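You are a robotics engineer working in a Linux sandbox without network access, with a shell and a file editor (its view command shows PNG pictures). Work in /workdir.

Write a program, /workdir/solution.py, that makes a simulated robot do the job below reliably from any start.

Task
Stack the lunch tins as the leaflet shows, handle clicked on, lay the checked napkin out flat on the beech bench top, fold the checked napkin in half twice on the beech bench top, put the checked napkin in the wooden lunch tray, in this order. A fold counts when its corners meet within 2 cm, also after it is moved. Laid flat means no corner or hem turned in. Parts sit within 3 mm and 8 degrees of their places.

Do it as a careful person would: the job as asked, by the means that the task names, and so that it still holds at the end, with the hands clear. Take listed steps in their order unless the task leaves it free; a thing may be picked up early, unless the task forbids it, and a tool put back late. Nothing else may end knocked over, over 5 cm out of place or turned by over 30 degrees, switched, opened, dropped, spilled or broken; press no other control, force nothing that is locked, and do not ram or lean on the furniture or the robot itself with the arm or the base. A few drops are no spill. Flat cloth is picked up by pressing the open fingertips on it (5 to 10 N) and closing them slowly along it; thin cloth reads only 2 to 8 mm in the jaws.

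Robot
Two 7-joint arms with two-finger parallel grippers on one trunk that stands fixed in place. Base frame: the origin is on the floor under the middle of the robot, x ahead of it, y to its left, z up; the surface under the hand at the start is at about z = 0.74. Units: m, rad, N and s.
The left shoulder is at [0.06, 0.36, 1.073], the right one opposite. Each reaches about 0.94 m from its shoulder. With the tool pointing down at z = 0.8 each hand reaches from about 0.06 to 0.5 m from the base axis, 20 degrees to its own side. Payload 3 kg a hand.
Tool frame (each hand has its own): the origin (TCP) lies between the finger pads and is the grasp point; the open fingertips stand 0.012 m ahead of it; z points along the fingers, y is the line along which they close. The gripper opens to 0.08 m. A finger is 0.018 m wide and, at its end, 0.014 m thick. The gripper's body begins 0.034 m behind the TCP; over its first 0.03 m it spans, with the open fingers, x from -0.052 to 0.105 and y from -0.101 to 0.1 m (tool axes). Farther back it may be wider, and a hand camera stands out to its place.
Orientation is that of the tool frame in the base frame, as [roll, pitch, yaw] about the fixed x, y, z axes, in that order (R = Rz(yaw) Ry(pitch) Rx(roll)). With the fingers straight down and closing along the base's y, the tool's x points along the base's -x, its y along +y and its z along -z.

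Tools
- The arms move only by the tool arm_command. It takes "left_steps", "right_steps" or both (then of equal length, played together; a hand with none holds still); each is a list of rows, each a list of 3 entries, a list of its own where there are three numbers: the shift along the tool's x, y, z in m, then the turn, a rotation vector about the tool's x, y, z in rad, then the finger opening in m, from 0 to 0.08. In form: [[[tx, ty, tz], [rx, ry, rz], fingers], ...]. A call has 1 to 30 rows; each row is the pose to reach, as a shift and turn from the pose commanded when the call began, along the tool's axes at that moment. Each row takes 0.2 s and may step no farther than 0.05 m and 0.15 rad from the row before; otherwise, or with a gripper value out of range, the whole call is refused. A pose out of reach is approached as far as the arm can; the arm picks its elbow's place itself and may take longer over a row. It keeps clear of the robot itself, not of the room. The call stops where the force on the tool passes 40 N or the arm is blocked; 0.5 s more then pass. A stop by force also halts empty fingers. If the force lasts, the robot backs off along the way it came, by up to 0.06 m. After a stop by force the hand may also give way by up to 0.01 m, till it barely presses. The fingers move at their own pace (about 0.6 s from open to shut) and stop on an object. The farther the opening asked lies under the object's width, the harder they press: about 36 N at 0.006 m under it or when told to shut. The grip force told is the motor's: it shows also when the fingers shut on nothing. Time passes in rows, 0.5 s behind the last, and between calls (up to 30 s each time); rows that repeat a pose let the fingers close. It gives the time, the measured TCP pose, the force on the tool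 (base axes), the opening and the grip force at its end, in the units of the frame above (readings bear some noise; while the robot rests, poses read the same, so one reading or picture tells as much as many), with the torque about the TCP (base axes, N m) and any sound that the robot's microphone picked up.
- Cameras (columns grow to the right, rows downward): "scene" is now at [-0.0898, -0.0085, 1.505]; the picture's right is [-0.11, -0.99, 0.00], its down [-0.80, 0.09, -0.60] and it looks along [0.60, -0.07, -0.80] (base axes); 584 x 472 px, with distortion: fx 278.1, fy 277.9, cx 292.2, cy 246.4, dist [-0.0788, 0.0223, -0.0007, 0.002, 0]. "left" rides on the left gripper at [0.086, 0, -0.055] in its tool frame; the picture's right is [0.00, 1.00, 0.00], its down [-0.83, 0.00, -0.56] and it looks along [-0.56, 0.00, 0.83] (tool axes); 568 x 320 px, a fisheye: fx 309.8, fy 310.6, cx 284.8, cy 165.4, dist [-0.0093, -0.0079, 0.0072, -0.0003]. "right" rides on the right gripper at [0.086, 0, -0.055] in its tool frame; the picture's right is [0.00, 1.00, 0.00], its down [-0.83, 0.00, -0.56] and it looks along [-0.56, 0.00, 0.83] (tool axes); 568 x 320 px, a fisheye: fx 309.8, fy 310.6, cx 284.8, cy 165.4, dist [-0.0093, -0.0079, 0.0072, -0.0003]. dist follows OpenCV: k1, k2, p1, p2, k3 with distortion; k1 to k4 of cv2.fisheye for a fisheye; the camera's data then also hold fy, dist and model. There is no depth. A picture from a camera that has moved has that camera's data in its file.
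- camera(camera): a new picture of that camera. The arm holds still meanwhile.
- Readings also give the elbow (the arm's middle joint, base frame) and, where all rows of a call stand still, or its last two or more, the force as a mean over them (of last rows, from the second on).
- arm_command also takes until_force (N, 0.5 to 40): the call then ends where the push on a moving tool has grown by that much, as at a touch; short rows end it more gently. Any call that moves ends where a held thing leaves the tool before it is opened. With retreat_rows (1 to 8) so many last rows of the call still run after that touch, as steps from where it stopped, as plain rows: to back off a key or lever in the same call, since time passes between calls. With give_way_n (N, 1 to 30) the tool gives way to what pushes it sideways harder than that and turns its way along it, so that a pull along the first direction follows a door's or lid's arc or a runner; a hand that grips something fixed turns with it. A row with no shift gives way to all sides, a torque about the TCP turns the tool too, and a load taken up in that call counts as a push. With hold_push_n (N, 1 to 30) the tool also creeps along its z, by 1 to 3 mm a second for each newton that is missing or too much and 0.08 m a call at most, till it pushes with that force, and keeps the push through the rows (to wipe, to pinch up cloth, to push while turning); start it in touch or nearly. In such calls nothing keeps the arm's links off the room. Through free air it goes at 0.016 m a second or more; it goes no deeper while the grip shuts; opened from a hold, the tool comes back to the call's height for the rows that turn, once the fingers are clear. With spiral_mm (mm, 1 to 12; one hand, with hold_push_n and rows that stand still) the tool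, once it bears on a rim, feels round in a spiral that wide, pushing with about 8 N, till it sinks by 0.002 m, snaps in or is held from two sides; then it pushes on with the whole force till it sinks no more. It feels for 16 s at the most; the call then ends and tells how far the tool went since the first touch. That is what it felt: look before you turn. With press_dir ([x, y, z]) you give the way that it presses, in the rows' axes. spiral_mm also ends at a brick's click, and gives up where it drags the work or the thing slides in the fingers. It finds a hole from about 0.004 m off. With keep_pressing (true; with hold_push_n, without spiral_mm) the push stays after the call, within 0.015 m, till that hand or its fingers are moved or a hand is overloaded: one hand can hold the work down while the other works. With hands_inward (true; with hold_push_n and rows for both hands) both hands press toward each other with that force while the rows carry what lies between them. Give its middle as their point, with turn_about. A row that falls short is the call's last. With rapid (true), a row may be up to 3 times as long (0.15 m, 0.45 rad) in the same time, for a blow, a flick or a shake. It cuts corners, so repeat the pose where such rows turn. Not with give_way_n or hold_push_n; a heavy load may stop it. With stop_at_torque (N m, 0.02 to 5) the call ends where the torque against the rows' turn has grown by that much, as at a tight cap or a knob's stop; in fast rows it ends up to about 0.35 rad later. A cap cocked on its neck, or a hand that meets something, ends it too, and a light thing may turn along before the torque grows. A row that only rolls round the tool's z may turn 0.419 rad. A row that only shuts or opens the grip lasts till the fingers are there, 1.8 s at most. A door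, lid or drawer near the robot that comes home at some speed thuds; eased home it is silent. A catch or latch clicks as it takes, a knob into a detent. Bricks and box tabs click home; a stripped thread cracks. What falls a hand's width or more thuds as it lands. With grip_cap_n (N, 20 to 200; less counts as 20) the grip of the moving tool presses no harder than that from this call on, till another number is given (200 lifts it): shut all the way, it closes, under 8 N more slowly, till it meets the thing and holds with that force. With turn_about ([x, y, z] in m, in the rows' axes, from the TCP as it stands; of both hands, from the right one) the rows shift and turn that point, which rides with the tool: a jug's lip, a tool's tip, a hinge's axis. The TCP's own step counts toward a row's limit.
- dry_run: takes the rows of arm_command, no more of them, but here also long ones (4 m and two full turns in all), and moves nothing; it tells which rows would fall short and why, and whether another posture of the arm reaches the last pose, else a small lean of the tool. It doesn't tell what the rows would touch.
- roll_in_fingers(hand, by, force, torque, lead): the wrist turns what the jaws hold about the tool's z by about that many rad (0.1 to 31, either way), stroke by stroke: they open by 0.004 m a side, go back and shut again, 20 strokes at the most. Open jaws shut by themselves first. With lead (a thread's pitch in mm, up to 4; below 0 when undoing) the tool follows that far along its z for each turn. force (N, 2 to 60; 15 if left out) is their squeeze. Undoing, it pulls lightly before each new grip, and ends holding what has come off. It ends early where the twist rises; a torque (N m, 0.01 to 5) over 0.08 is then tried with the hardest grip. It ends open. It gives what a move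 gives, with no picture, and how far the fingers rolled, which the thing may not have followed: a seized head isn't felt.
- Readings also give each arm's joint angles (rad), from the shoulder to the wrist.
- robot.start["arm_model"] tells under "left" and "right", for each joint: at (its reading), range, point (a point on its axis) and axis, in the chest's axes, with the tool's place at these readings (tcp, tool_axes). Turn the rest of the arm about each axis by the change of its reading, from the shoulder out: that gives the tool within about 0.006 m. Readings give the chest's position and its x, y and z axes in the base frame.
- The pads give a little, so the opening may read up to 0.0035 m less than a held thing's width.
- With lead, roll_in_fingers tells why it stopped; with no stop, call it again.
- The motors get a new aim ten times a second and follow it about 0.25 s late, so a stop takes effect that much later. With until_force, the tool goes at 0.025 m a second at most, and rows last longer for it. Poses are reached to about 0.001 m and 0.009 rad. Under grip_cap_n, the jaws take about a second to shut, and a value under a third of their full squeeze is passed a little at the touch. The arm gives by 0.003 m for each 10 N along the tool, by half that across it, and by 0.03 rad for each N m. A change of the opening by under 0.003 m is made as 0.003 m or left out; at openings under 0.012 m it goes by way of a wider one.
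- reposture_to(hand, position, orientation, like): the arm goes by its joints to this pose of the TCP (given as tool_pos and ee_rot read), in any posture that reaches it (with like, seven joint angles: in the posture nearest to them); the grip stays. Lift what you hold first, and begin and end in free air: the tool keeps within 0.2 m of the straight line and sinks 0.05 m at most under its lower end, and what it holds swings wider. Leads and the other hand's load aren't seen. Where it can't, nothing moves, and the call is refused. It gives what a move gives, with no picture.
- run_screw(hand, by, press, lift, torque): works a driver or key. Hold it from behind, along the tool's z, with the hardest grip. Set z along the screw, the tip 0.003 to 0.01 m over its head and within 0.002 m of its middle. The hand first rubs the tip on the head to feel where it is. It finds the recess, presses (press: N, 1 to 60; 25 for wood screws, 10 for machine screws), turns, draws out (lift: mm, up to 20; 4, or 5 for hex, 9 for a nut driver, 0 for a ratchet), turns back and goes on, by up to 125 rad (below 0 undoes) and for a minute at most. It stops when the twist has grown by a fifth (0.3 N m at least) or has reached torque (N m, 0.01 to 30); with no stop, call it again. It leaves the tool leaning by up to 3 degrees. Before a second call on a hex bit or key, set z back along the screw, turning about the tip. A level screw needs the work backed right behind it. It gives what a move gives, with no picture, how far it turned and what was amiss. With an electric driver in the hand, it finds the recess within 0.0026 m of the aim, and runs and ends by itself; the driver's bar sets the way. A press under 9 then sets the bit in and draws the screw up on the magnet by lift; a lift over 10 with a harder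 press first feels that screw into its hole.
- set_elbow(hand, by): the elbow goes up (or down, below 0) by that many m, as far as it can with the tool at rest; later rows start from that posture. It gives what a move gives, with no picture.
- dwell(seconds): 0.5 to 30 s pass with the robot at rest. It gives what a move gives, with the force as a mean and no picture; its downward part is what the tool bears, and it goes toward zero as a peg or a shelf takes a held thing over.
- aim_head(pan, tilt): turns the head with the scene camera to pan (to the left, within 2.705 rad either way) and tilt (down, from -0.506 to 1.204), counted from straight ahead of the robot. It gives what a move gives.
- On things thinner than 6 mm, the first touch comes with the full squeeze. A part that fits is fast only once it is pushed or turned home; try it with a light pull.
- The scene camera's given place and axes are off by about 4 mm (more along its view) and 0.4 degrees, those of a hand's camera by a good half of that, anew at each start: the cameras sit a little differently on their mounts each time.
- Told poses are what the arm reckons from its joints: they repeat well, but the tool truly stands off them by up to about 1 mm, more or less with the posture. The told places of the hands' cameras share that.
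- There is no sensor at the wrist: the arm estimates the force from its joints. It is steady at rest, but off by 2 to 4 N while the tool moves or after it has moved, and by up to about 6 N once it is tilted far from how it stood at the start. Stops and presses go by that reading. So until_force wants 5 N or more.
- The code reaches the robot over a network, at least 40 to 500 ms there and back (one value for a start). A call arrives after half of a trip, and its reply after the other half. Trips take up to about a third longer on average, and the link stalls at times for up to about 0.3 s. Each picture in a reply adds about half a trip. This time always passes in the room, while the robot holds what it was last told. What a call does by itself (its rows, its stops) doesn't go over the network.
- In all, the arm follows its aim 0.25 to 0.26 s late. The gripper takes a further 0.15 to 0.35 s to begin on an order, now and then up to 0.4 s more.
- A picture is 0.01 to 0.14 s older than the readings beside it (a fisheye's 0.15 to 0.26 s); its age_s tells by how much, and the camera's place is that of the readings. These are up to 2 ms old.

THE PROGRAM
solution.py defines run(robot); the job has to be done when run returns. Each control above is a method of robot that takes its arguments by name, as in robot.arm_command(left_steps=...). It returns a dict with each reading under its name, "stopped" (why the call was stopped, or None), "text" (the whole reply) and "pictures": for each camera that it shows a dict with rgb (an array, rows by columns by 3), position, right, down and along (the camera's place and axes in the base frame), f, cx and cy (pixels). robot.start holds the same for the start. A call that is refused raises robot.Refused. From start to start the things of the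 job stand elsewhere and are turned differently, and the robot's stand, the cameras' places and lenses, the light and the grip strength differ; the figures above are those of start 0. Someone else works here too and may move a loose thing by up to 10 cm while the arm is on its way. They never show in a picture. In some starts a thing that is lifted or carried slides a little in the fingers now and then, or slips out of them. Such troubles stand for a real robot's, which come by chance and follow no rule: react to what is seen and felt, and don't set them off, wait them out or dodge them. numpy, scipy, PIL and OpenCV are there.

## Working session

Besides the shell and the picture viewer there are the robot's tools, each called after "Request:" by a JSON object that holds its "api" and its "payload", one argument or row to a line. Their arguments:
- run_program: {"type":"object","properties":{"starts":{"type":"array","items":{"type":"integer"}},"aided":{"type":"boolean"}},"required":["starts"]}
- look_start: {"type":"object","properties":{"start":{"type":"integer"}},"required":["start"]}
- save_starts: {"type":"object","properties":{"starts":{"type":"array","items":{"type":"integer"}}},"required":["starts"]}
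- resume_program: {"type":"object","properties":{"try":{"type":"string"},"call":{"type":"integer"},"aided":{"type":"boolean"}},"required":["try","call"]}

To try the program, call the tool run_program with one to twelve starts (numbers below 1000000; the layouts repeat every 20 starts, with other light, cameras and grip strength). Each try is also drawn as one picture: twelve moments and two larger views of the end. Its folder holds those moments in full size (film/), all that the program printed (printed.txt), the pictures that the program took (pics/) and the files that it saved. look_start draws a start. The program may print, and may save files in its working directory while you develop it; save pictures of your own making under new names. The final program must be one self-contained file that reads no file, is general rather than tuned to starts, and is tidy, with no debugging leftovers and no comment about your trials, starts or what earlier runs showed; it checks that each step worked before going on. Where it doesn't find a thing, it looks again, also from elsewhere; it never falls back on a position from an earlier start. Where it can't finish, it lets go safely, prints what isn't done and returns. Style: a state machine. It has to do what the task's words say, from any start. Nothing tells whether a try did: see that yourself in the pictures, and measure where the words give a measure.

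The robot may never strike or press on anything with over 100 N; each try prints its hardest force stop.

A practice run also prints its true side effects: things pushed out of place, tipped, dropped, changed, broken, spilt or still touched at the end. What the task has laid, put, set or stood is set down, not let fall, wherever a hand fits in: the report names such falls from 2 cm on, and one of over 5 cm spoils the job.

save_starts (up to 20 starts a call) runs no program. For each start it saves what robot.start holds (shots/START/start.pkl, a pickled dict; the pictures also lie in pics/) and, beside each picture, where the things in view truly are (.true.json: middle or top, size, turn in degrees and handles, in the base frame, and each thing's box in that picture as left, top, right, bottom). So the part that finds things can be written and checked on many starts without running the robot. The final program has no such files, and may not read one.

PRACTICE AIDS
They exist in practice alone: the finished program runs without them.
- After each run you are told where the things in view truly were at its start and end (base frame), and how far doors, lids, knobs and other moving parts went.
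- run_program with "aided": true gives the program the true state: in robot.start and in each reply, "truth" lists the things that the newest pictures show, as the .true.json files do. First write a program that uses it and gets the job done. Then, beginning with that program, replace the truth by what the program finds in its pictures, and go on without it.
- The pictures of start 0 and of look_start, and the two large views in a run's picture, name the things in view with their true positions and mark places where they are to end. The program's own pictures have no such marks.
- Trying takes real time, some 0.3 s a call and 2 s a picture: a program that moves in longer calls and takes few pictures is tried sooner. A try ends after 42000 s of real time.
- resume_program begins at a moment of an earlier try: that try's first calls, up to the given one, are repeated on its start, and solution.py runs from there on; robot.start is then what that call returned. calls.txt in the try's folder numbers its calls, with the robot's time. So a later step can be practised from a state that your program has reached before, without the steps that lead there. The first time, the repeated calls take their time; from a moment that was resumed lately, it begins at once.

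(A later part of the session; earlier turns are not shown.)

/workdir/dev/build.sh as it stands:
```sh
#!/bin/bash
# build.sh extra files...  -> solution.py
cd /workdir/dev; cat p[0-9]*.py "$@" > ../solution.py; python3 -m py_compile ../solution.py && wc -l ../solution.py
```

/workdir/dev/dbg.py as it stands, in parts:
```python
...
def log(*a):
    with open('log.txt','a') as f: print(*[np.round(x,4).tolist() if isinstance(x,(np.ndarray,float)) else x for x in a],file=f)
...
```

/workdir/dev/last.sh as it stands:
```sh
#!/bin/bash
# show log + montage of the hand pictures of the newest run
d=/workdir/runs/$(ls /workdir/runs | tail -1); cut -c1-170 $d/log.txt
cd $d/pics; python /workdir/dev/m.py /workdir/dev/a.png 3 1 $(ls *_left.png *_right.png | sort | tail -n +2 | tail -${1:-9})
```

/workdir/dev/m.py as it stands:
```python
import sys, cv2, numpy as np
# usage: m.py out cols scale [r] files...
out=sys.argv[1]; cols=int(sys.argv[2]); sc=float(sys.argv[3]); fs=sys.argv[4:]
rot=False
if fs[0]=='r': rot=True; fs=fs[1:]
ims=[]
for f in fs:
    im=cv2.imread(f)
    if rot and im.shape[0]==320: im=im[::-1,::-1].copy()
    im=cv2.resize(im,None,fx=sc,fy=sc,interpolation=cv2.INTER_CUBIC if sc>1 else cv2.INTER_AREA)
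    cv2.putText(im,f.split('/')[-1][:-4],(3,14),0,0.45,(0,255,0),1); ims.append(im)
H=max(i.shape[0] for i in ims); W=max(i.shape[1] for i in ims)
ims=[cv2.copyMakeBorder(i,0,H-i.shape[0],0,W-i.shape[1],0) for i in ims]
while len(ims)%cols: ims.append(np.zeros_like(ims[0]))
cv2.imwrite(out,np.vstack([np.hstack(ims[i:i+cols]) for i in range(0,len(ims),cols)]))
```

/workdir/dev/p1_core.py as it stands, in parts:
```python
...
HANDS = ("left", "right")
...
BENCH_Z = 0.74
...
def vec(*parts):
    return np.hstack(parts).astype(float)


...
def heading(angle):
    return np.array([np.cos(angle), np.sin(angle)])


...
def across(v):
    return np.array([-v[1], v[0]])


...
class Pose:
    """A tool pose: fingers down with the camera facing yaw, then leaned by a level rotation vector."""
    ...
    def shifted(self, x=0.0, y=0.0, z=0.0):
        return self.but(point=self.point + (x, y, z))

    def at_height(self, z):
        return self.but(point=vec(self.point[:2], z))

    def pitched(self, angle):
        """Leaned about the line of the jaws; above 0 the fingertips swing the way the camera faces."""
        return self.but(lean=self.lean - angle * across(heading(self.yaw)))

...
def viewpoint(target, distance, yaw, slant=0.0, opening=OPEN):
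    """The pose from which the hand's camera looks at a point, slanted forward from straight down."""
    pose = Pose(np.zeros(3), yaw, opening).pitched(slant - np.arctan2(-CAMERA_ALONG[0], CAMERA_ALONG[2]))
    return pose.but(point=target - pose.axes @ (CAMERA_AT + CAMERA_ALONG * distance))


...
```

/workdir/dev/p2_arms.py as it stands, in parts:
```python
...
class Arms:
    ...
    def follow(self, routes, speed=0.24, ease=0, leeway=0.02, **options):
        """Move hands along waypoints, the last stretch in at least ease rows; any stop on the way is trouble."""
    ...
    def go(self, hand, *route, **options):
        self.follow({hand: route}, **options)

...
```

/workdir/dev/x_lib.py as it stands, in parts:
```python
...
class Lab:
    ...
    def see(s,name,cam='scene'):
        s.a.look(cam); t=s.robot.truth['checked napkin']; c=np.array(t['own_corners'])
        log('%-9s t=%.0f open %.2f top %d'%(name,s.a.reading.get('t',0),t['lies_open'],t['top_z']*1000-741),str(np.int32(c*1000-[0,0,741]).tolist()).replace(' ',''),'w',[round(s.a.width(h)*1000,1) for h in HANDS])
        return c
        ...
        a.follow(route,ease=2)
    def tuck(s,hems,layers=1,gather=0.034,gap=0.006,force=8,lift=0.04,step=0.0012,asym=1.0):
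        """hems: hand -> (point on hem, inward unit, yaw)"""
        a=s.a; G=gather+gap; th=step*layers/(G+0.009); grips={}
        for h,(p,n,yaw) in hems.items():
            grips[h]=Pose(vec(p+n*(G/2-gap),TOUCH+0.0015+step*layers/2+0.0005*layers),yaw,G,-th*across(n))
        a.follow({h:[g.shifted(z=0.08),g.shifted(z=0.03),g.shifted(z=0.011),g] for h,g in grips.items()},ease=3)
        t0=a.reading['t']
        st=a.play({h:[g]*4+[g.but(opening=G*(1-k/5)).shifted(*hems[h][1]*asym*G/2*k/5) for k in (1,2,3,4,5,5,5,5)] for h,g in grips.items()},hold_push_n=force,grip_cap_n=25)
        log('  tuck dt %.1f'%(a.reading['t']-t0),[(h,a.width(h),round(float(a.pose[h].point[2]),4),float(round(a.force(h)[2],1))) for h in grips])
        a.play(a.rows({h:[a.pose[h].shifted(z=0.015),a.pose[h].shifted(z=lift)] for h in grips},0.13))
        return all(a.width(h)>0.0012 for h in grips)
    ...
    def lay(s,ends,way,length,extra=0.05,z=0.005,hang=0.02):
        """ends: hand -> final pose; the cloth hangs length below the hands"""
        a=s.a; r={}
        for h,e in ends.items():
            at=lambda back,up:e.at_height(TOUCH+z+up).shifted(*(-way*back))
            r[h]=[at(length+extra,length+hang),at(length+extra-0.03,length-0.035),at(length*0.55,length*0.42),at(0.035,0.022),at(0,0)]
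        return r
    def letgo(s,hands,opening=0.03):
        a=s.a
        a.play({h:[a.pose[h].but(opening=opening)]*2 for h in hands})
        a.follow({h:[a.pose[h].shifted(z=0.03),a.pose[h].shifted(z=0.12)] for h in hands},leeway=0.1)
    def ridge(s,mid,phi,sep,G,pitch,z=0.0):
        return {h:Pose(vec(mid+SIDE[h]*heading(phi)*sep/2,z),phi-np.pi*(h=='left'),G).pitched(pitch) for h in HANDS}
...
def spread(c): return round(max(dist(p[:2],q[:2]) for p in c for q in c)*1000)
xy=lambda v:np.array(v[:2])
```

```bash
cd /workdir; dev/last.sh
```

```text
packet    t=178 open 0.26 top 16 [[560,-15,0],[557,-11,0],[549,-9,0],[559,-11,6]] w [79.9, 79.9]
[0.4357, -0.1505]
  tuck dt 5.5 [('right', 0.0037, 0.754, 7.9)]
lifted    t=192 open 0.23 top 56 [[551,-21,0],[549,-17,0],[541,-14,0],[536,-26,8]] w [79.9, 3.4]
up        t=194 open 0.09 top 221 [[426,-97,42],[416,-100,38],[395,-102,43],[484,-107,59]] w [79.9, 3.4]
up        t=194 open 0.09 top 221 [[431,-97,41],[420,-100,37],[400,-100,42],[488,-105,61]] w [79.9, 3.4]
hang      t=199 open 0.08 top 222 [[564,-446,42],[557,-442,38],[541,-433,43],[608,-481,59]] w [79.9, 3.7]
held      t=203 open 0.22 top 43 [[547,-431,5],[530,-450,5],[503,-422,5],[543,-443,23]] w [79.9, 3.7]
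laid      t=207 open 0.23 top 42 [[548,-428,5],[531,-449,5],[503,-421,5],[547,-437,20]] w [79.9, 29.6]
spread 47
over      t=211 open 0.23 top 42 [[548,-428,5],[531,-449,5],[503,-421,5],[547,-437,20]] w [79.9, 79.9]
ls: cannot access '*_left.png': No such file or directory
```

View /workdir/dev/a.png

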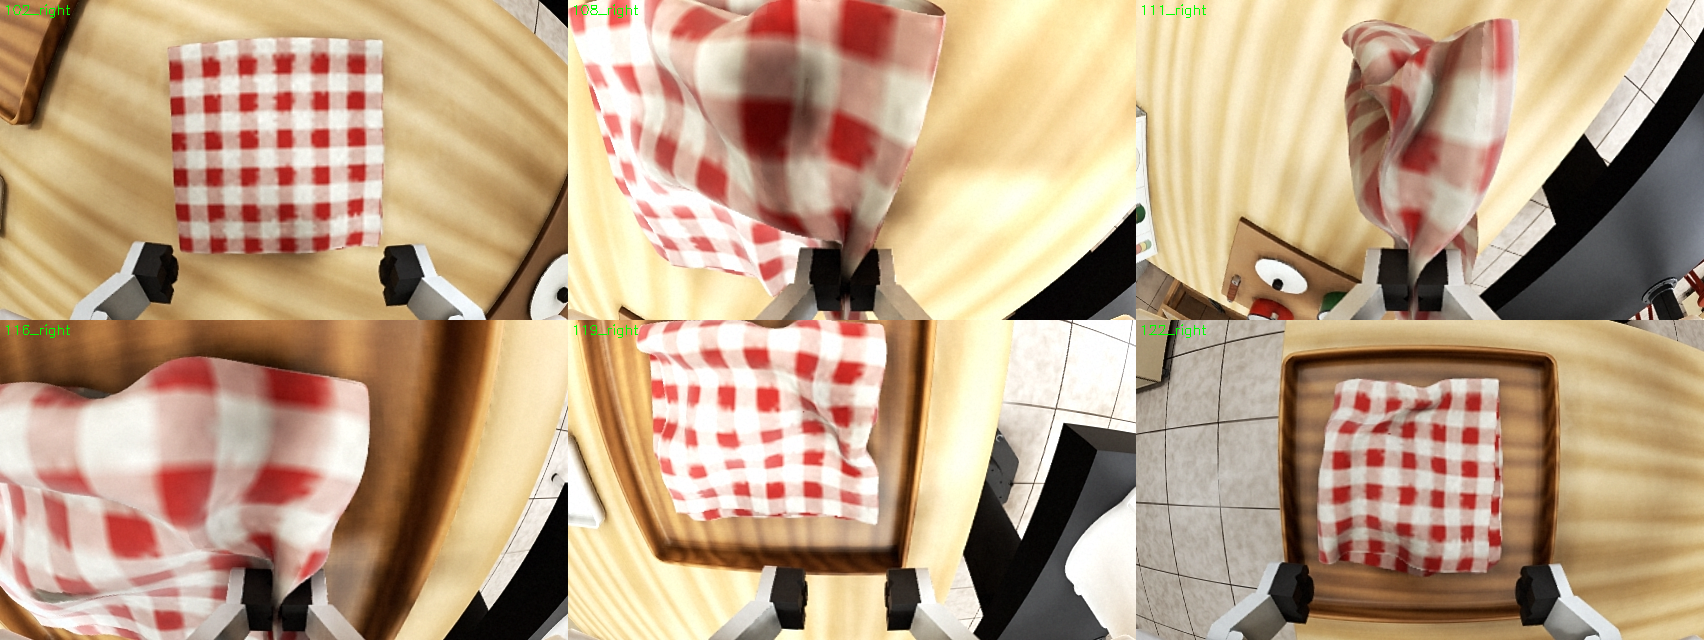

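```bash
cd /workdir; cd dev; python - <<'E'
s=open('x_lib.py').read()
s=s.replace("step=0.0012,asym=1.0):","step=0.0012,asym=1.0,pitch=0):").replace("+0.0005*layers),yaw,G,-th*across(n))","+0.0005*layers+0.009*pitch),yaw,G,-th*across(n)).pitched(pitch)")
open('x_lib.py','w').write(s)
E
cat > x_f6.py <<'E'

def run(robot):
    L=Lab(robot); a=L.a; c=L.see('packet','right'); D=np.radians
    phi=D(115); v=heading(phi); way=across(v); corner=xy(c.mean(0))
    spine=corner-v*0.085+way*0.168
    g=L.ridge(spine,phi,0.125,0.05,0.2)
    a.follow({h:[L.ridge(spine,phi,0.3,0.05,0.2,0.95)[h],L.ridge(spine,phi,0.18,0.05,0.2,0.88)[h]] for h in HANDS})
    ok=L.tuck({h:(xy(g[h].point),-way,g[h].yaw) for h in HANDS},layers=2,gather=0.036,gap=0.008,pitch=0.2); c=L.see('lifted','left')
    if not ok: return
    mid=xy(a.pose['left'].point+a.pose['right'].point)/2
    phi2=D(135); way2=across(heading(phi2)); end=np.array([0.53,-0.21])
    r=L.lay(L.ridge(end,phi2,0.125,0,0.2),way2,0.15,extra=0.03,z=0.01)
    a.follow({h:[a.pose[h].at_height(0.935),r[h][0]] for h in HANDS}); c=L.see('hang')
    a.follow({h:r[h][1:] for h in HANDS},ease=3); c=L.see('held','left')
    L.letgo(HANDS); c=L.see('relaid','right'); log('spread',spread(c))
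    a.go('left',a.pose['left'].shifted(y=0.1,z=0.12),Pose(vec(0.47,0.33,1.08),-0.5),leeway=0.1); L.see('x','right')
    corner=xy(c.mean(0)); spine=corner-heading(phi2)*0.075+way2*0.168
    ok=L.tuck({'right':(spine,-way2,phi2)},layers=2,gather=0.036,gap=0.008,lift=0.03); c=L.see('lifted','right')
    if not ok: return
    p=a.pose['right']; x=p.point[0]; y=p.point[1]
    route=[Pose(vec(x-0.04,y-0.05,0.785),D(150),0),Pose(vec(0.48,y-0.11,0.795),D(168),0),Pose(vec(0.471,-0.40,0.795),D(178),0),Pose(vec(0.471,-0.46,0.785),D(178),0)]
    a.go('right',*route,speed=0.15); c=L.see('rim','right')
    a.go('right',Pose(vec(0.471,-0.52,0.772),D(178),0),Pose(vec(0.471,-0.574,0.766),D(178),0),speed=0.15); c=L.see('held','right')
    L.letgo(['right']); c=L.see('laid','right'); log('spread',spread(c))
    a.go('right',viewpoint(vec(0.471,-0.5,BENCH_Z),0.28,1.5,0.1),leeway=0.1); c=L.see('over','right')
E
./build.sh dbg.py x_lib.py x_f6.py
```

```text
487 ../solution.py
```

Request:
{"api": "resume_program", "payload": {
  "try": "018_start3",
  "call": 74,
  "aided": true
}}

```text
start 3: the program ran to its end; ended at 233 s after 28 calls; force stops 0; side effects: none; picture: runs/020_start3/film.png
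truly, at the start (base frame, m): green lunch carrier middle [0.406, 0.277, 0.831], turned -100.0 degrees; yellow enamel tin middle [0.41, 0.442, 0.774], turned -100.0 degrees; red enamel tin middle [0.538, 0.42, 0.774], turned -100.0 degrees; white enamel lid middle [0.534, 0.254, 0.767], turned -100.0 degrees; wooden carrier handle middle [0.632, 0.397, 0.76], turned -100.0 degrees; checked napkin middle [0.54, -0.031, 0.77], its own corners [[0.574, -0.049, 0.741], [0.527, -0.156, 0.741], [0.601, -0.035, 0.786], [0.466, 0.106, 0.768]], 20% lying open; beech bench top top [0.68, -0.03, 0.74], turned -90.0 degrees; lunch tray top [0.459, -0.394, 0.745], turned -98.0 degrees; brown prep board middle [0.489, 0.345, 0.746], turned -100.0 degrees; wooden lunch tray middle [0.459, -0.394, 0.755], turned -98.0 degrees; oblong dish middle [0.71, -0.46, 0.75], turned -90.0 degrees; olive soap middle [0.79, -0.46, 0.754], turned -90.0 degrees; lunch tins leaflet middle [0.916, 0.236, 0.873], turned -101.0 degrees
truly, at the end (base frame, m): green lunch carrier middle [0.406, 0.277, 0.831], turned -100.0 degrees; yellow enamel tin middle [0.41, 0.442, 0.774], turned -100.0 degrees; red enamel tin middle [0.538, 0.42, 0.774], turned -100.0 degrees; white enamel lid middle [0.534, 0.254, 0.767], turned -100.0 degrees; wooden carrier handle middle [0.632, 0.397, 0.76], turned -100.0 degrees; checked napkin middle [0.464, -0.5, 0.749], its own corners [[0.367, -0.444, 0.746], [0.374, -0.425, 0.746], [0.375, -0.406, 0.746], [0.364, -0.456, 0.751]], 27% lying open; beech bench top top [0.68, -0.03, 0.74], turned -90.0 degrees; lunch tray top [0.471, -0.499, 0.745], turned -90.0 degrees; wooden lunch tray middle [0.471, -0.499, 0.755], turned -90.0 degrees; oblong dish middle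 [0.71, -0.46, 0.75], turned -90.0 degrees; brown prep board middle [0.489, 0.345, 0.746], turned -100.0 degrees; olive soap middle [0.79, -0.46, 0.754], turned -90.0 degrees
```

```bash
cd /workdir; dev/last.sh
```

```text
packet    t=178 open 0.26 top 16 [[560,-15,0],[557,-11,0],[549,-9,0],[559,-11,6]] w [79.9, 79.9]
  tuck dt 3.4 [('left', 0.0044, 0.7576, 8.3), ('right', 0.0102, 0.7573, 12.7)]
lifted    t=192 open 0.22 top 59 [[564,-12,0],[561,-7,0],[553,-5,0],[552,-8,7]] w [3.7, 3.7]
hang      t=195 open 0.06 top 193 [[588,-39,16],[578,-42,16],[573,-44,16],[600,-12,31]] w [3.7, 3.7]
held      t=199 open 0.23 top 28 [[586,-47,1],[584,-44,0],[579,-44,0],[574,-48,6]] w [4.8, 4.1]
relaid    t=205 open 0.26 top 12 [[585,-47,1],[583,-44,0],[578,-45,0],[575,-48,6]] w [30.3, 29.6]
spread 10
x         t=209 open 0.26 top 12 [[585,-47,1],[583,-44,0],[578,-45,0],[575,-48,6]] w [79.9, 29.6]
  tuck dt 3.3 [('right', 0.002, 0.7551, 9.3)]
lifted    t=217 open 0.23 top 70 [[573,-38,2],[586,-31,1],[586,-30,0],[562,-40,6]] w [79.9, 2.0]
rim       t=221 open 0.23 top 73 [[369,-344,8],[376,-327,0],[378,-310,0],[365,-350,27]] w [79.9, 2.0]
held      t=224 open 0.26 top 57 [[367,-446,5],[374,-427,5],[375,-407,5],[365,-460,13]] w [79.9, 2.0]
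laid      t=227 open 0.27 top 41 [[367,-444,5],[374,-425,5],[375,-406,5],[364,-456,10]] w [79.9, 30.3]
spread 51
over      t=232 open 0.27 top 41 [[367,-444,5],[374,-425,5],[375,-406,5],[364,-456,10]] w [79.9, 79.9]
```

View /workdir/dev/a.png

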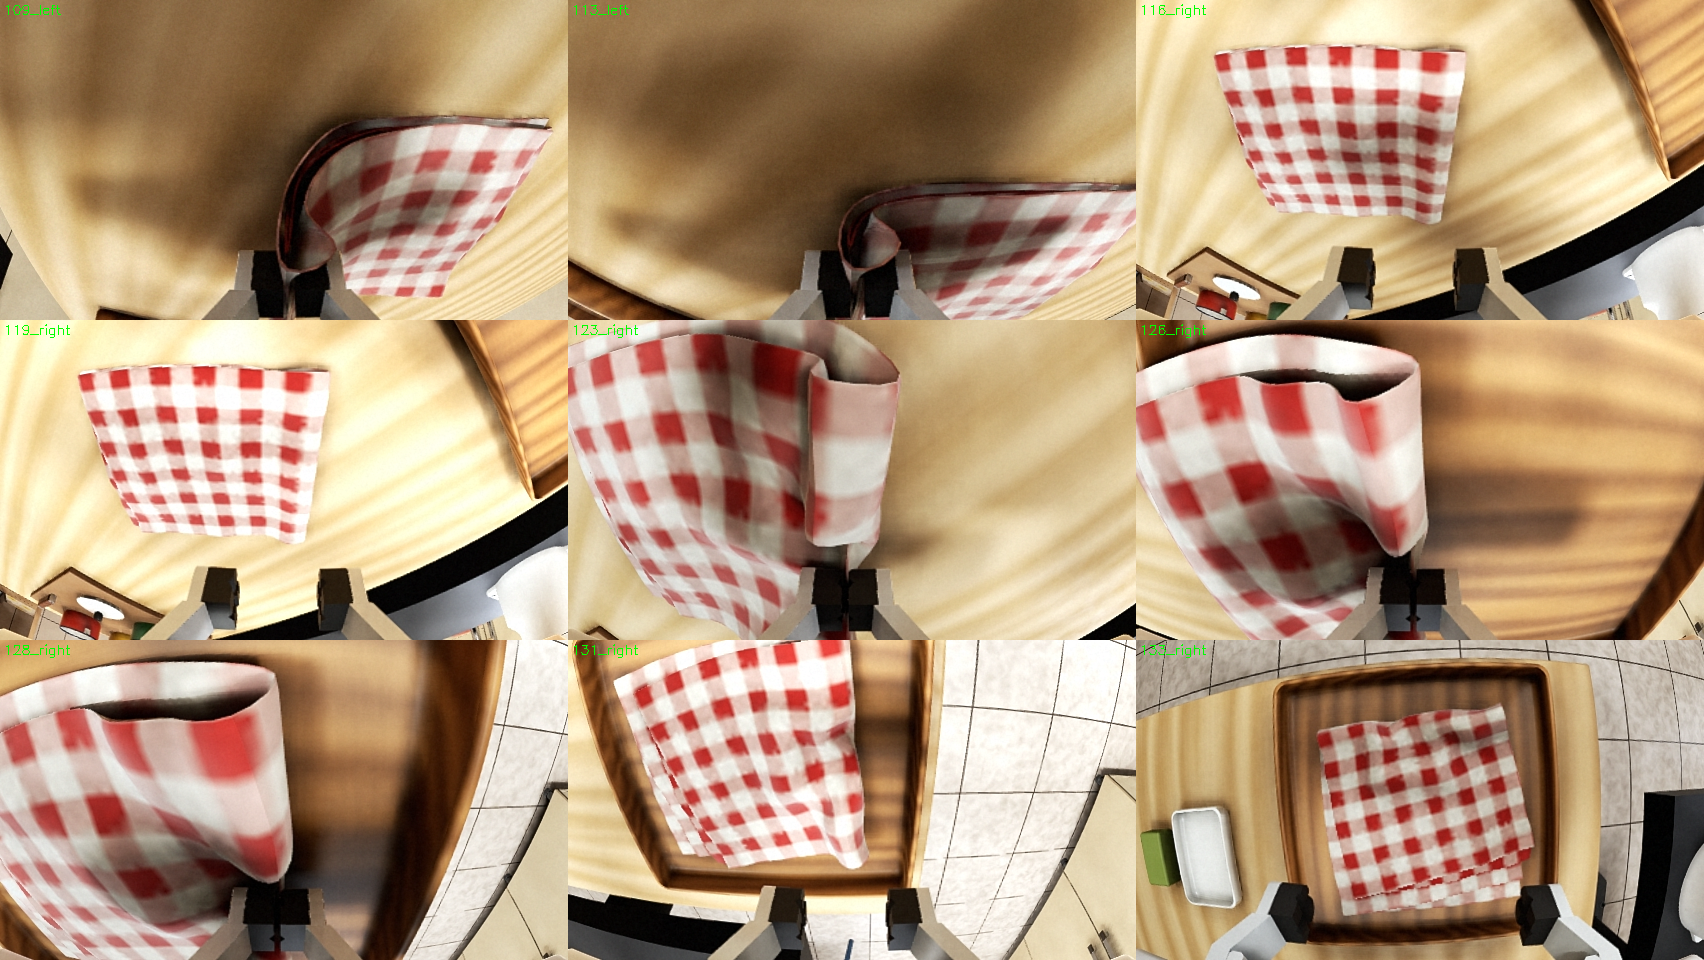

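```bash
cd /workdir; cat dev/x_cloth3.py; cat dev/tl.py dev/t_show.py; for s in 0 7; do cut -c1-150 runs/010_start$s/log.txt | head -40; done
```

```text
TOUCH = BENCH_Z + FINGERTIP
def run(robot):
    robot=Spy(robot); a=Arms(robot); T=robot.truth
    V=[0,1,3,7,8,9,10,11,13,14,16,18].index(START%20); G,LAP=[(0.03,0.004),(0.036,0.006),(0.044,0.006),(0.036,0.010)][V%4]
    bx,by=T['beech bench top']['top'][:2]
    xc,yc=site=vec(min(bx-0.13,0.55),by-0.10)
    stack=np.array(T['green lunch carrier']['centre'][:2])
    avoid=[(np.array(T['brown prep board']['centre'][:2]),0.17)]
    t=T['wooden lunch tray']; c=np.array(t['centre'][:2]); yaw=nearest_angle(np.radians(t['yaw']),0,np.pi/2)
    wall=lambda c,y,z,g:Pose(vec(c+heading(y)*0.1225,z),y+np.pi/2,g)
    park=Pose(vec(0.47,by+0.36,1.08),-0.5)
    a.follow({'right':[wall(c,yaw,0.85,0.04),wall(c,yaw,0.78,0.04),wall(c,yaw,0.766,0.04)],'left':[park]*3})
    a.go('right',wall(c,yaw,0.766,0),grip_cap_n=40)
    tray=vec(bx-0.21,by-0.47)
    a.go('right',wall(tray,0,0.766,0),speed=0.15)
    a.go('right',wall(tray,0,0.766,0.035),wall(tray,0,0.766,0.035),wall(tray,0,0.86,0.035))
    robot.cloth=1; log('V',V,site)
    def lookscene(): a.look('scene')
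    def snap(n):
        log(n,'w',a.width('left'),a.width('right')); lookscene()
    def lookover(at=None,d=0.54):
        at=site+[0.02,0] if at is None else at
        up=lambda h:a.pose[h].at_height(max(a.pose[h].point[2],0.95)).within_reach(h)
        a.follow({'right':[up('right'),viewpoint(vec(at,BENCH_Z),d,0,0.1)],'left':[up('left'),park]})
        return Cloth(Plan(a.look('right'),at,0.33,BENCH_Z+0.002,0.0015),avoid)
    def pinch(grips,force=9,layers=1,roll=0):
        grips={h:g.at_height(TOUCH+0.002*layers+0.001).within_reach(h,True) for h,g in grips.items()}
        grips={h:g.shifted(z=0.009*np.hypot(*g.lean)) for h,g in grips.items()}
        a.follow({h:[g.shifted(z=0.08),g.shifted(z=0.03),g.shifted(z=0.011),g] for h,g in grips.items()},ease=3)
        t0=a.reading['t']; f0=[round(a.force(h)[2],1) for h in grips]
        if roll:
            g=grips['right']; R=lambda o:g.but(opening=o,lean=g.lean+heading(g.yaw)*np.sign(roll)*min(abs(roll)/(o+0.014),0.14),point=g.point-[0,0,0.002])
            rows={'right':[R(g.opening)]*5+[R(g.opening*k) for k in (0.75,0.5,0.25,0)]}
        else: rows={h:[g]*4+[g.but(opening=0)] for h,g in grips.items()}
        st=a.play(rows,hold_push_n=force,grip_cap_n=40)
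        d=[(h,a.width(h),round(float(a.pose[h].point[2]),4),float(round(a.force(h)[2],1)),round(float(np.hypot(*g.lean)),2)) for h,g in grips.items()]
        dt=a.reading['t']-t0
        a.play(a.rows({h:[a.pose[h].shifted(z=0.015),a.pose[h].shifted(z=0.04)] for h in grips},0.13))
        log('  pinch dt %.1f'%dt,np.array(f0),d,'->',[a.width(h) for h in grips])
        return all(a.width(h)>0.0012 for h in grips)
    def at_corner(h,k,depth,g): return Pose(vec(k.inside(depth),0),easy_yaw(h,bearing(k.inward)),g)
    def at_hem(h,k,way,g=None,lap=None):
        g=g or G; lap=lap or LAP
        v,u=k.hems(way); n=across(v)*np.sign(across(v)@u)
        return Pose(vec(k.tip+n*(g/2+lap)+v*0.016,0),nearest_angle(bearing(v),-SIDE[h]*np.pi/2),g)
    def release(hands,style='plain',out=None,g=0.04):
        if style=='push':
            a.play({h:[a.pose[h]]*4+[a.pose[h].but(opening=g)] for h in hands},hold_push_n=5)
            log('  pushrel',[a.pose[h].point[2] for h in hands])
            a.follow({h:[a.pose[h].shifted(z=0.02),a.pose[h].shifted(z=0.1)] for h in hands})
        elif style=='sweep':
            a.follow({h:[a.pose[h].but(opening=g),a.pose[h].but(opening=g).shifted(*out[h]*0.025),a.pose[h].but(opening=g).shifted(*out[h]*0.05,0.005),a.pose[h].but(opening=g).shifted(*out[h]*0.06,0.05),a.pose[h].but(opening=g).shifted(*out[h]*0.06,0.1)] for h in hands})
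        else:
            a.follow({h:[a.pose[h].but(opening=g),a.pose[h].but(opening=g).shifted(z=0.02),a.pose[h].but(opening=g).shifted(z=0.1)] for h in hands})
    def grade(k): return abs(k.angle-np.pi/2)+60*k.flaw
    def tauten(most):
        l,r=a.pose['left'],a.pose['right']; d=(most-dist(l.point,r.point))/2; u=unit(l.point-r.point)
        st=a.play(a.rows({'left':[l.shifted(*u*d)],'right':[r.shifted(*-u*d)]},0.02),until_force=6)
        if st:
            for h in HANDS: a.pose[h]=a.measured(h)
        s=dist(a.measured('left').point,a.measured('right').point)
        log('  taut',s,a.force('left'),a.force('right'),a.width('left'),a.width('right'),bool(st)); return s
    def both(x,z,span,yaw,y=None):
        return {h:Pose(vec(x,(yc if y is None else y)+SIDE[h]*span/2,z),-SIDE[h]*yaw,0).within_reach(h) for h in HANDS}
    def carry(*stops,**k): a.follow({h:[s[h] for s in stops] for h in HANDS},**k)
    def lay(s,first=False):
        yw=np.pi/2; span=0.312
        carry({h:a.pose[h].shifted(z=0.05) for h in HANDS},both(xc-s*0.23,1.115,0.285,yw))
        if first and V%2: span=tauten(0.33)-0.008
        else: carry(both(xc-s*0.23,1.115,span,yw))
        snap('edge')
        if min(a.width(h) for h in HANDS)<0.0012: raise Trouble('slipped')
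        carry(both(xc-s*0.11,1.045,span,yw),both(xc+s*0.125,0.795,span,yw),both(xc+s*0.16,0.768,span,yw),both(xc+s*0.165,0.762,span,yw))
        release(HANDS,['plain','sweep'][V//2%2],{h:vec(s,0) for h in HANDS})
    def unfold():
        for n in range(4):
            C=lookover(vec(bx-0.12,by-0.05) if not tried else None,0.40 if not tried else 0.54)
            k=min(C.corners(),key=lambda k:grade(k)-0.4*k.inward[1])
            d,g=[(0.034,0.07),(0.04,0.08),(0.03,0.06)][(V+n)%3]
            log('first',k.tip,k.angle,d,g)
            if pinch({'right':at_corner('right',k,d,g)},layers=2): break
        else: raise Trouble('first')
        tried.append(1)
        P=lambda y,z:Pose(vec(xc-0.05,yc+y,z),np.pi/2,0).within_reach('right')
        a.go('right',a.pose['right'].shifted(z=0.06),P(0.04,1.12),P(0.15,1.25))
        snap('hang')
        if a.width('right')<0.0012: raise Trouble('slipped')
        a.go('right',P(0.02,1.16),P(-0.22,0.94),P(-0.28,0.89))
        for n in range(3):
            a.go('left',viewpoint(vec(xc-0.03,yc+0.04,BENCH_Z),0.33,-np.pi/2,0.25).within_reach('left'),leeway=0.1)
            def tip(): return Cloth(Plan(a.look('left'),vec(xc,yc+0.05),0.22,BENCH_Z+0.006,0.001),avoid)
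            C=tip(); hold=a.pose['right'].point[:2]
            k=max(C.corners(),key=lambda k:dist(k.tip,hold)-0.04*grade(k))
            style=(V//4+n)%3
            log('tip',k.tip,k.angle,k.flaw,style)
            if pinch({'left':[at_hem('left',k,vec(-1,0)),at_hem('left',k,vec(1,0)),at_corner('left',k,0.031,0.07)][style]}): break
        else: raise Trouble('tip')
        span=0.41
        carry({h:a.pose[h].shifted(y=-SIDE[h]*0.01,z=0.03) for h in HANDS},both(xc-0.15,1.04,span,np.pi/2))
        snap('diag')
        if min(a.width(h) for h in HANDS)<0.0012: raise Trouble('slipped')
        carry(both(xc-0.07,0.97,span,np.pi/2),both(xc+0.07,0.81,span,np.pi/2),both(xc+0.11,0.785,span-0.01,np.pi/2))
        release(['right'])
        for n in range(3):
            a.go('right',a.pose['right'].at_height(0.92),viewpoint(vec(xc-0.08,yc-0.03,BENCH_Z),0.32,0.5,0.1).within_reach('right'),leeway=0.1)
            def apex(): return Cloth(Plan(a.look('right'),vec(xc-0.1,yc),0.2,BENCH_Z+0.002,0.001),avoid)
            k=min(apex().corners(),key=lambda k:k.tip[0]+0.03*grade(k))
            style=(V//3+n)%2
            log('apex',k.tip,k.angle,style)
            if pinch({'right':[at_hem('right',k,vec(0,1)),at_corner('right',k,0.025,0.032)][style]},layers=2): break
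        else: raise Trouble('apex')
        lay(-1,True)
    def square(C):
        ks=C.corners(); out={}
        for sx in (-1,1):
            for h in HANDS:
                c=[k for k in ks if k.inward@vec(sx,SIDE[h])<-0.9]
                if c: out[sx,h]=max(c,key=lambda k:k.tip@vec(sx,SIDE[h]))
        log('square %.3f'%(C.area/NAPKIN**2),{k:(np.round(v.tip,3).tolist(),int(np.degrees(v.angle))) for k,v in out.items()})
        return out
    def arc(ends,n=12,rise=0.36):
        route={}
        for h,e in ends.items():
            p=a.pose[h]; L=dist(p.point,e.point)
            route[h]=[p.toward(e,(1-np.cos(np.pi*k/n))/2).shifted(z=rise*L*np.sin(np.pi*k/n)) for k in range(1,n)]+[e]
        a.follow(route,ease=2)
    def letgo():
        a.play(a.rows({h:[a.pose[h].at_height(min(a.pose[h].point[2],0.86)) if a.width(h)>0.0012 and a.width(h)<0.02 else a.pose[h]] for h in HANDS},0.2)); release(HANDS)
    tried=[]; fresh=True
    for n in range(5):
        try:
            if fresh: unfold()
            C=lookover(); K=square(C); fresh=False
            if len(K)==4 and C.area>0.965*NAPKIN**2: break
            pairs=[sx for sx in (-1,1) if (sx,'left') in K and (sx,'right') in K and abs(dist(K[sx,'left'].tip,K[sx,'right'].tip)-NAPKIN)<0.04]
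            if not pairs or C.area<0.6*NAPKIN**2: fresh=True; continue
            sx=min(pairs,key=lambda sx:grade(K[sx,'left'])+grade(K[sx,'right'])+10*abs(dist(K[sx,'left'].tip,K[sx,'right'].tip)-NAPKIN)+0.1*sx)
            log('relay',sx)
            if pinch({h:at_hem(h,K[sx,h],vec(0,-SIDE[h])) for h in HANDS}): lay(sx)
            else: letgo()
        except (Trouble,ValueError) as e:
            log('TROUBLE',e); letgo(); fresh=True
    else: print('not flat'); return
    # fold 1
    sx=1 if V%3 else -1
    for n in range(3):
        grips={h:at_hem(h,K[sx,h],vec(0,-SIDE[h]),G+0.006*n,LAP+0.002*n) for h in HANDS}; ends={}; out={}
        inset=[0.002,0.010][V%2]
        for h,o in (('left','right'),('right','left')):
            u=unit(K[-sx,h].tip-K[sx,h].tip); v=unit(K[-sx,o].tip-K[-sx,h].tip)
            ends[h]=Pose(vec(K[-sx,h].tip-u*inset+v*0.016,TOUCH+0.011),nearest_angle(bearing(v),-SIDE[h]*np.pi/2),0).within_reach(h); out[h]=u
        if pinch(grips): break
        a.follow({h:[a.pose[h].at_height(0.765)] for h in HANDS},ease=2); release(HANDS); K=square(lookover())
        if len(K)<4: print('lost'); return
    log('fold1',sx,inset,['plain','sweep'][V//2%2])
    arc(ends); snap('fold1held')
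    release(HANDS,['plain','sweep'][V//2%2],out)
    # fold 2
    for n in range(3):
        C=lookover(site-[sx*0.07,0],0.42); K=square(C)
        if len(K)<4: print('no strip'); return
        m0=(K[-1,'right'].tip+K[1,'right'].tip)/2; m1=(K[-1,'left'].tip+K[1,'left'].tip)/2; u=unit(m1-m0)
        f2=(V+n)%6; log('fold2',f2); yw=bearing(u)-np.pi/2
        d,g,F,yw,roll=[(0.036,0.06,9,yw,0),(0.048,0.08,9,yw,0),(0.022,0.06,9,yw,0.0045),(0.02,0.08,9,yw+np.pi/2,0),(0.036,0.06,16,yw,0),(0.032,0.08,9,yw,0.006)][f2]
        pinch({'right':Pose(vec(m0+u*d,0),yw,g)},force=F,layers=2,roll=roll); snap('fold2pinched')
        if a.width('right')>0.003: break
        a.go('right',a.pose['right'].at_height(0.768),ease=2); release(['right'],'sweep',{'right':-u})
    else: print('no double grasp'); return
    e=Pose(vec(m1-u*0.012,TOUCH+0.018),yw,0).within_reach('right')
    arc({'right':e}); snap('fold2held')
    release(['right'],'sweep',{'right':u},g=0.05)
    C=lookover(m1-u*0.08,0.36); K=square(C)
    if len(K)<4: print('no packet'); return
    # transfer
    tr=V%4; log('transfer',tr)
    m0=(K[-1,'right'].tip+K[1,'right'].tip)/2; mid=np.mean([k.tip for k in K.values()],0); u=unit(mid-m0)
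    if tr==0: grip=Pose(vec(m0+u*0.02,0),bearing(u),0.07)
    if tr==1: grip=Pose(vec(m0+u*0.02,0),bearing(u)-np.pi/2,0.07)
    if tr==2: grip=Pose(vec(mid,0),bearing(u),0.08)
    if tr==3: grip=Pose(vec(K[-sx,'left'].inside(0.032),0),easy_yaw('right',bearing(K[-sx,'left'].inward)),0.08)
    pinch({'right':grip},layers=4 if tr<3 else 1); snap('carrypinched')
    p=a.pose['right']; e=p.but(point=vec(tray+(p.point[:2]-mid),TOUCH+0.022)).within_reach('right')
    if tr<2: a.go('right',p.shifted(y=-0.03,z=0.04),e.shifted(y=0.2,z=0.09),e.shifted(y=0.03,z=0.04),e.shifted(z=0.005),e,speed=0.15)
    if tr==2: a.go('right',p.shifted(z=0.10),e.shifted(z=0.13),e.shifted(z=0.005),e,speed=0.15)
    if tr==3:
        w=-K[-sx,'left'].inward
        a.go('right',*[q.within_reach('right') for q in (p.shifted(*-w*0.08,0.14),p.shifted(*-w*0.12,0.27),e.shifted(*-w*0.22,0.28),e.shifted(*-w*0.2,0.22),e.shifted(*-w*0.02,0.02),e)],speed=0.2)
    snap('inheld')
    release(['right'],g=0.04)
    lookover(tray,0.36); print('done')
import sys,pickle,glob,os
src=''.join(open('/workdir/dev/'+f).read() for f in sorted(os.listdir('/workdir/dev')) if f.startswith('p') and f[1].isdigit())
exec(compile(src,'parts','exec'))
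def load(f):
    r=pickle.load(open(f,'rb')); cam,pic=next(iter(r['pictures'].items())); v=View(pic)
    if cam!='scene' and 'readings' in r:
        q=r['readings']; v.hide_fingers(np.array(q[cam+'_tool_pos']),Rotation.from_euler('xyz',q[cam+'_ee_rot']).as_matrix(),q[cam+'_gripper_width'])
    return v,r
def truth(r,key):
    return next((t for t in r.get('truth',[]) if key in t['name']),None)
def canvas(P,sc=1):
    im=P.rgb[::-1,::-1,::-1].astype(np.uint8).copy(); im[~P.seen[::-1,::-1]]//=3
    im=cv2.resize(im,None,fx=sc,fy=sc); n=P.rgb.shape[0]
    return im,lambda xy:np.int32(np.round((n-1-(np.asarray(xy)[...,:2]-P.origin)[...,::-1]/P.cell+0.5)*sc-0.5))
def sheet(ims,cols,out='/workdir/dev/a.png'):
    H=max(i.shape[0] for i in ims); W=max(i.shape[1] for i in ims)
    ims=[cv2.copyMakeBorder(i,0,H-i.shape[0],0,W-i.shape[1],0) for i in ims]
    while len(ims)%cols: ims.append(ims[0]*0)
    cv2.imwrite(out,np.vstack([np.hstack(ims[i:i+cols]) for i in range(0,len(ims),cols)]))
def draw_cloth(f,half=0.25,cell=0.0015,sc=1):
    v,r=load(f); c=v.place+v.axes[2]*(0.74-v.place[2])/v.axes[2][2]
    P=Plan(v,c,half,0.742,cell); C=Cloth(P); im,px=canvas(P,sc)
    if len(C.outline): cv2.polylines(im,[px(C.outline)],True,(255,0,0))
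    for k in C.corners():
        cv2.line(im,px(k.tip),px(k.inside(0.03)),(0,160,0),2); cv2.putText(im,'%d/%.0f'%(np.degrees(k.angle),k.flaw*1000),px(k.inside(-0.015))-[20,0],0,.4,(0,0,0))
    t=truth(r,'napkin')
    if t:
        for q in t['own_corners']: cv2.circle(im,px(q),3,(255,0,255),-1 if q[2]<0.746 else 1)
    cv2.putText(im,f.split('start')[-1][:-4]+' %.2f'%(C.area/NAPKIN**2),(3,12),0,.45,(0,255,0))
    return im
def crop(f,key='napkin',half=90,size=334):
    v,r=load(f); t=truth(r,key); cx,cy=np.int32(v.project(t['centre'])) if t else (292,200)
    im=cv2.copyMakeBorder(v.rgb[...,::-1],half,half,half,half,0)[cy:cy+2*half,cx:cx+2*half]
    im=cv2.resize(im,(size,size),interpolation=cv2.INTER_CUBIC); cv2.putText(im,f.split('start')[-1][:-4],(3,12),0,.45,(0,255,0)); return im
from tl import *
# usage: t_show.py cols files...
ims=[]
for f in sys.argv[2:]:
    v,r=load(f)
    ims.append(crop(f,half=100,size=334) if not v.fisheye else draw_cloth(f))
sheet(ims,int(sys.argv[1]))
V 0 [0.5, -0.18]
   [6 t=11.9] unfold open 0.20 top 0.825 [[524,-99,0],[477,-206,0],[551,-85,45],[416,56,27]]
first [0.4901, -0.2068] 1.3265 0.034 0.07
  pinch dt 6.4 [1.6] [('right', 0.0038, 0.753, 8.5, 0.0)] -> [0.0026]
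hang w 0.08 0.0026
   [11 t=27.3] snap open 0.13 top 1.258 [[452,46,242],[454,-42,472],[411,-39,221],[520,56,108]]
   [14 t=33.5] tip open 0.37 top 0.906 [[451,-279,0],[454,-474,114],[453,-334,0],[544,-165,13]]
tip [0.5523, -0.1635] 1.5903 0.0013 0
  pinch dt 2.0 [0.3] [('left', 0.0013, 0.7541, 10.0, 0.0)] -> [0.0013]
diag w 0.0013 0.0026
   [19 t=43.5] snap open 0.21 top 1.054 [[351,-237,55],[350,-398,263],[314,-209,50],[348,18,287]]
   [23 t=51.6] apex open 0.42 top 0.780 [[454,-241,1],[624,-412,0],[399,-202,0],[608,14,33]]
apex [0.4, -0.2024] 1.5482 0
  pinch dt 2.6 [1.6] [('right', 0.0077, 0.7531, 12.1, 0.0)] -> [0.0074]
edge w 0.0013 0.0074
   [29 t=63.4] snap open 0.13 top 1.111 [[773,-38,23],[729,-360,39],[730,-354,357],[729,-31,363]]
   [31 t=68.2] stopped in row 1 (right hand): the force on the tool passed its limit at 60 N (the reading
TROUBLE stopped in row 1 (right hand): the force on the tool passed its limit at 60 N (the readings are from after the stop); the commanded pose is no
   [35 t=75.0] unfold open 0.96 top 0.759 [[669,-25,0],[641,-377,6],[306,-346,0],[326,-16,15]]
first [0.3067, -0.3505] 1.615 0.034 0.07
   [37 t=80.6] stopped in row 5 (right hand): the force on the tool passed its limit at 84 N (the reading
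  pinch dt 1.9 [1.3] [('right', 0.0198, 0.7571, 1.3, 0.48)] -> [0.0016]
hang w 0.08 0.0016
   [40 t=86.1] snap open 0.10 top 1.252 [[477,22,59],[415,-23,202],[446,-57,483],[408,24,204]]
   [43 t=93.7] tip open 0.31 top 0.892 [[468,-103,0],[476,-267,4],[445,-485,121],[424,-268,3]]
tip [0.4505, -0.0966] 1.3819 0.001 0
  pinch dt 2.3 [0.9] [('left', 0.007, 0.7545, 9.3, 0.0)] -> [0.0022]
diag w 0.0022 0.0016
   [48 t=103.5] snap open 0.15 top 1.044 [[355,29,257],[336,-156,69],[344,-410,269],[333,-180,50]]
   [52 t=112.1] apex open 0.50 top 0.791 [[621,26,8],[431,-156,0],[623,-409,0],[397,-182,11]]
apex [0.3973, -0.1833] 1.7456 0
  pinch dt 3.0 [0.8] [('right', 0.0019, 0.7534, 3.3, 0.0)] -> [0.0019]
edge w 0.0022 0.0019
   [58 t=124.1] snap open 0.12 top 1.116 [[738,-21,327],[692,5,95],[727,-335,58],[717,-342,348]]
   [60 t=128.7] stopped in row 1 (right hand): the force on the tool passed its limit at 67 N (the reading
TROUBLE stopped in row 1 (right hand): the force on the tool passed its limit at 67 N (the readings are from after the stop); the commanded pose is no
   [64 t=134.8] unfold open 0.86 top 0.764 [[334,-7,0],[528,-54,2],[624,-352,0],[300,-348,0]]
first [0.623, -0.3522] 1.5294 0.034 0.07
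  pinch dt 6.4 [0.2] [('right', 0.0026, 0.7529, 9.3, 0.0)] -> [0.0026]
hang w 0.08 0.0026
V 3 [0.55, -0.23]
   [6 t=12.8] unfold open 0.20 top 0.825 [[574,-149,0],[527,-256,0],[601,-135,45],[466,6,27]]
first [0.5255, -0.2522] 1.7084 0.034 0.07
  pinch dt 6.5 [0.7] [('right', 0.0031, 0.7536, 9.1, 0.0)] -> [0.0031]
hang w 0.0799 0.0031
   [11 t=28.6] snap open 0.11 top 1.265 [[432,-60,281],[502,-100,518],[456,-34,230],[483,-60,139]]
   [14 t=35.0] tip open 0.22 top 0.910 [[441,-415,1],[501,-532,159],[444,-267,0],[521,-252,0]]
tip [0.4755, -0.2229] 1.3647 0.0019 0
  pinch dt 2.8 [3.5] [('left', 0.0014, 0.7552, 10.7, 0.0)] -> [0.0014]
   [18 t=45.6] stopped in row 8 (right hand): the held thing left the tool; the commanded pose is now the
TROUBLE stopped in row 8 (right hand): the held thing left the tool; the commanded pose is now the measured one
   [22 t=53.3] unfold open 0.20 top 0.793 [[391,-192,0],[385,-111,3],[444,-39,25],[433,22,0]]
first [0.3904, -0.1936] 1.4383 0.034 0.07
  pinch dt 4.5 [2.7] [('right', 0.0022, 0.7534, 11.6, 0.0)] -> [0.0022]
hang w 0.0799 0.0022
   [27 t=67.5] snap open 0.08 top 1.265 [[492,-106,517],[563,-76,207],[534,-28,73],[532,-68,229]]
   [30 t=74.1] tip open 0.32 top 0.906 [[490,-537,158],[529,-320,0],[538,-142,0],[487,-339,0]]
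tip [0.5372, -0.161] 1.9251 0.0036 0
  pinch dt 4.1 [2.3] [('left', 0.0019, 0.7542, 8.1, 0.0)] -> [0.0017]
diag w 0.0017 0.0022
   [35 t=86.0] snap open 0.12 top 1.057 [[392,-463,308],[407,-259,25],[390,24,206],[400,-176,122]]
   [39 t=95.5] apex open 0.61 top 0.789 [[709,-461,5],[425,-256,0],[608,29,0],[517,-175,5]]
apex [0.4238, -0.2572] 1.4903 1
  pinch dt 2.7 [0.9] [('right', 0.0, 0.7538, 4.6, 0.0)] -> [0.0]
   [44 t=105.4] apex open 0.61 top 0.789 [[701,-460,4],[422,-262,0],[604,31,0],[511,-176,4]]
apex [0.422, -0.2633] 1.2804 0
  pinch dt 2.7 [2.6] [('right', 0.0019, 0.7534, 23.6, 0.0)] -> [0.0019]
  taut 0.3267 [-2.8, -0.8, -0.5] [0.9, 1.2, -1.0] 0.0017 0.0019 False
edge w 0.0017 0.0019
   [50 t=118.5] snap open 0.14 top 1.118 [[812,-343,57],[778,-407,339],[778,-61,269],[749,-66,194]]
   [54 t=128.8] run open 0.65 top 0.765 [[664,-319,0],[334,-370,0],[439,-64,0],[487,-71,0]]
square 0.657 {(-1, 'left'): ([0.319, -0.05], 63), (-1, 'right'): ([0.345, -0.395], 50), (1, 'left'): ([0.569, -0.091], 126), (1, 'right'): ([0.657, -0
relay -1
   [56 t=136.5] stopped in row 5 (right hand): the force on the tool passed its limit at 65 N (the reading
  pinch dt 1.8 [6.0, 1.4] [('left', 0.0156, 0.7543, 2.6, 0.0), ('right', 0.03, 0.7565, 1.3, 0.4)] -> [0.0019, 0.0]
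   [61 t=144.7] run open 0.65 top 0.763 [[664,-319,0],[340,-361,0],[442,-60,0],[487,-71,0]]
square 0.661 {(-1, 'left'): ([0.328, -0.043], 65), (-1, 'right'): ([0.341, -0.399], 71), (1, 'left'): ([0.572, -0.091], 126), (1, 'right'): ([0.658, -
relay -1
   [63 t=152.7] stopped in row 5 (right hand): the force on the tool passed its limit at 48 N (the reading
  pinch dt 2.5 [0.8, 0.2] [('left', 0.0163, 0.7548, 1.8, 0.0), ('right', 0.0, 0.7569, 2.2, 0.6)] -> [0.0, 0.0]
```

```bash
cd /workdir/dev; ls ../runs/010_*/*_run.pkl | wc -l; ls ../runs/009_*/*.pkl | sed 's/.*_//' | sort | uniq -c; fs=""; for d in ../runs/010_*; do fs="$fs $(ls $d/*_run.pkl $d/*_unfold.pkl 2>/dev/null | sort | sed -n '2,3p')"; done; python t_show.py 5 $fs
```

```text
32
      8 apex.pkl
     10 run.pkl
     34 snap.pkl
     17 tip.pkl
     21 unfold.pkl
```

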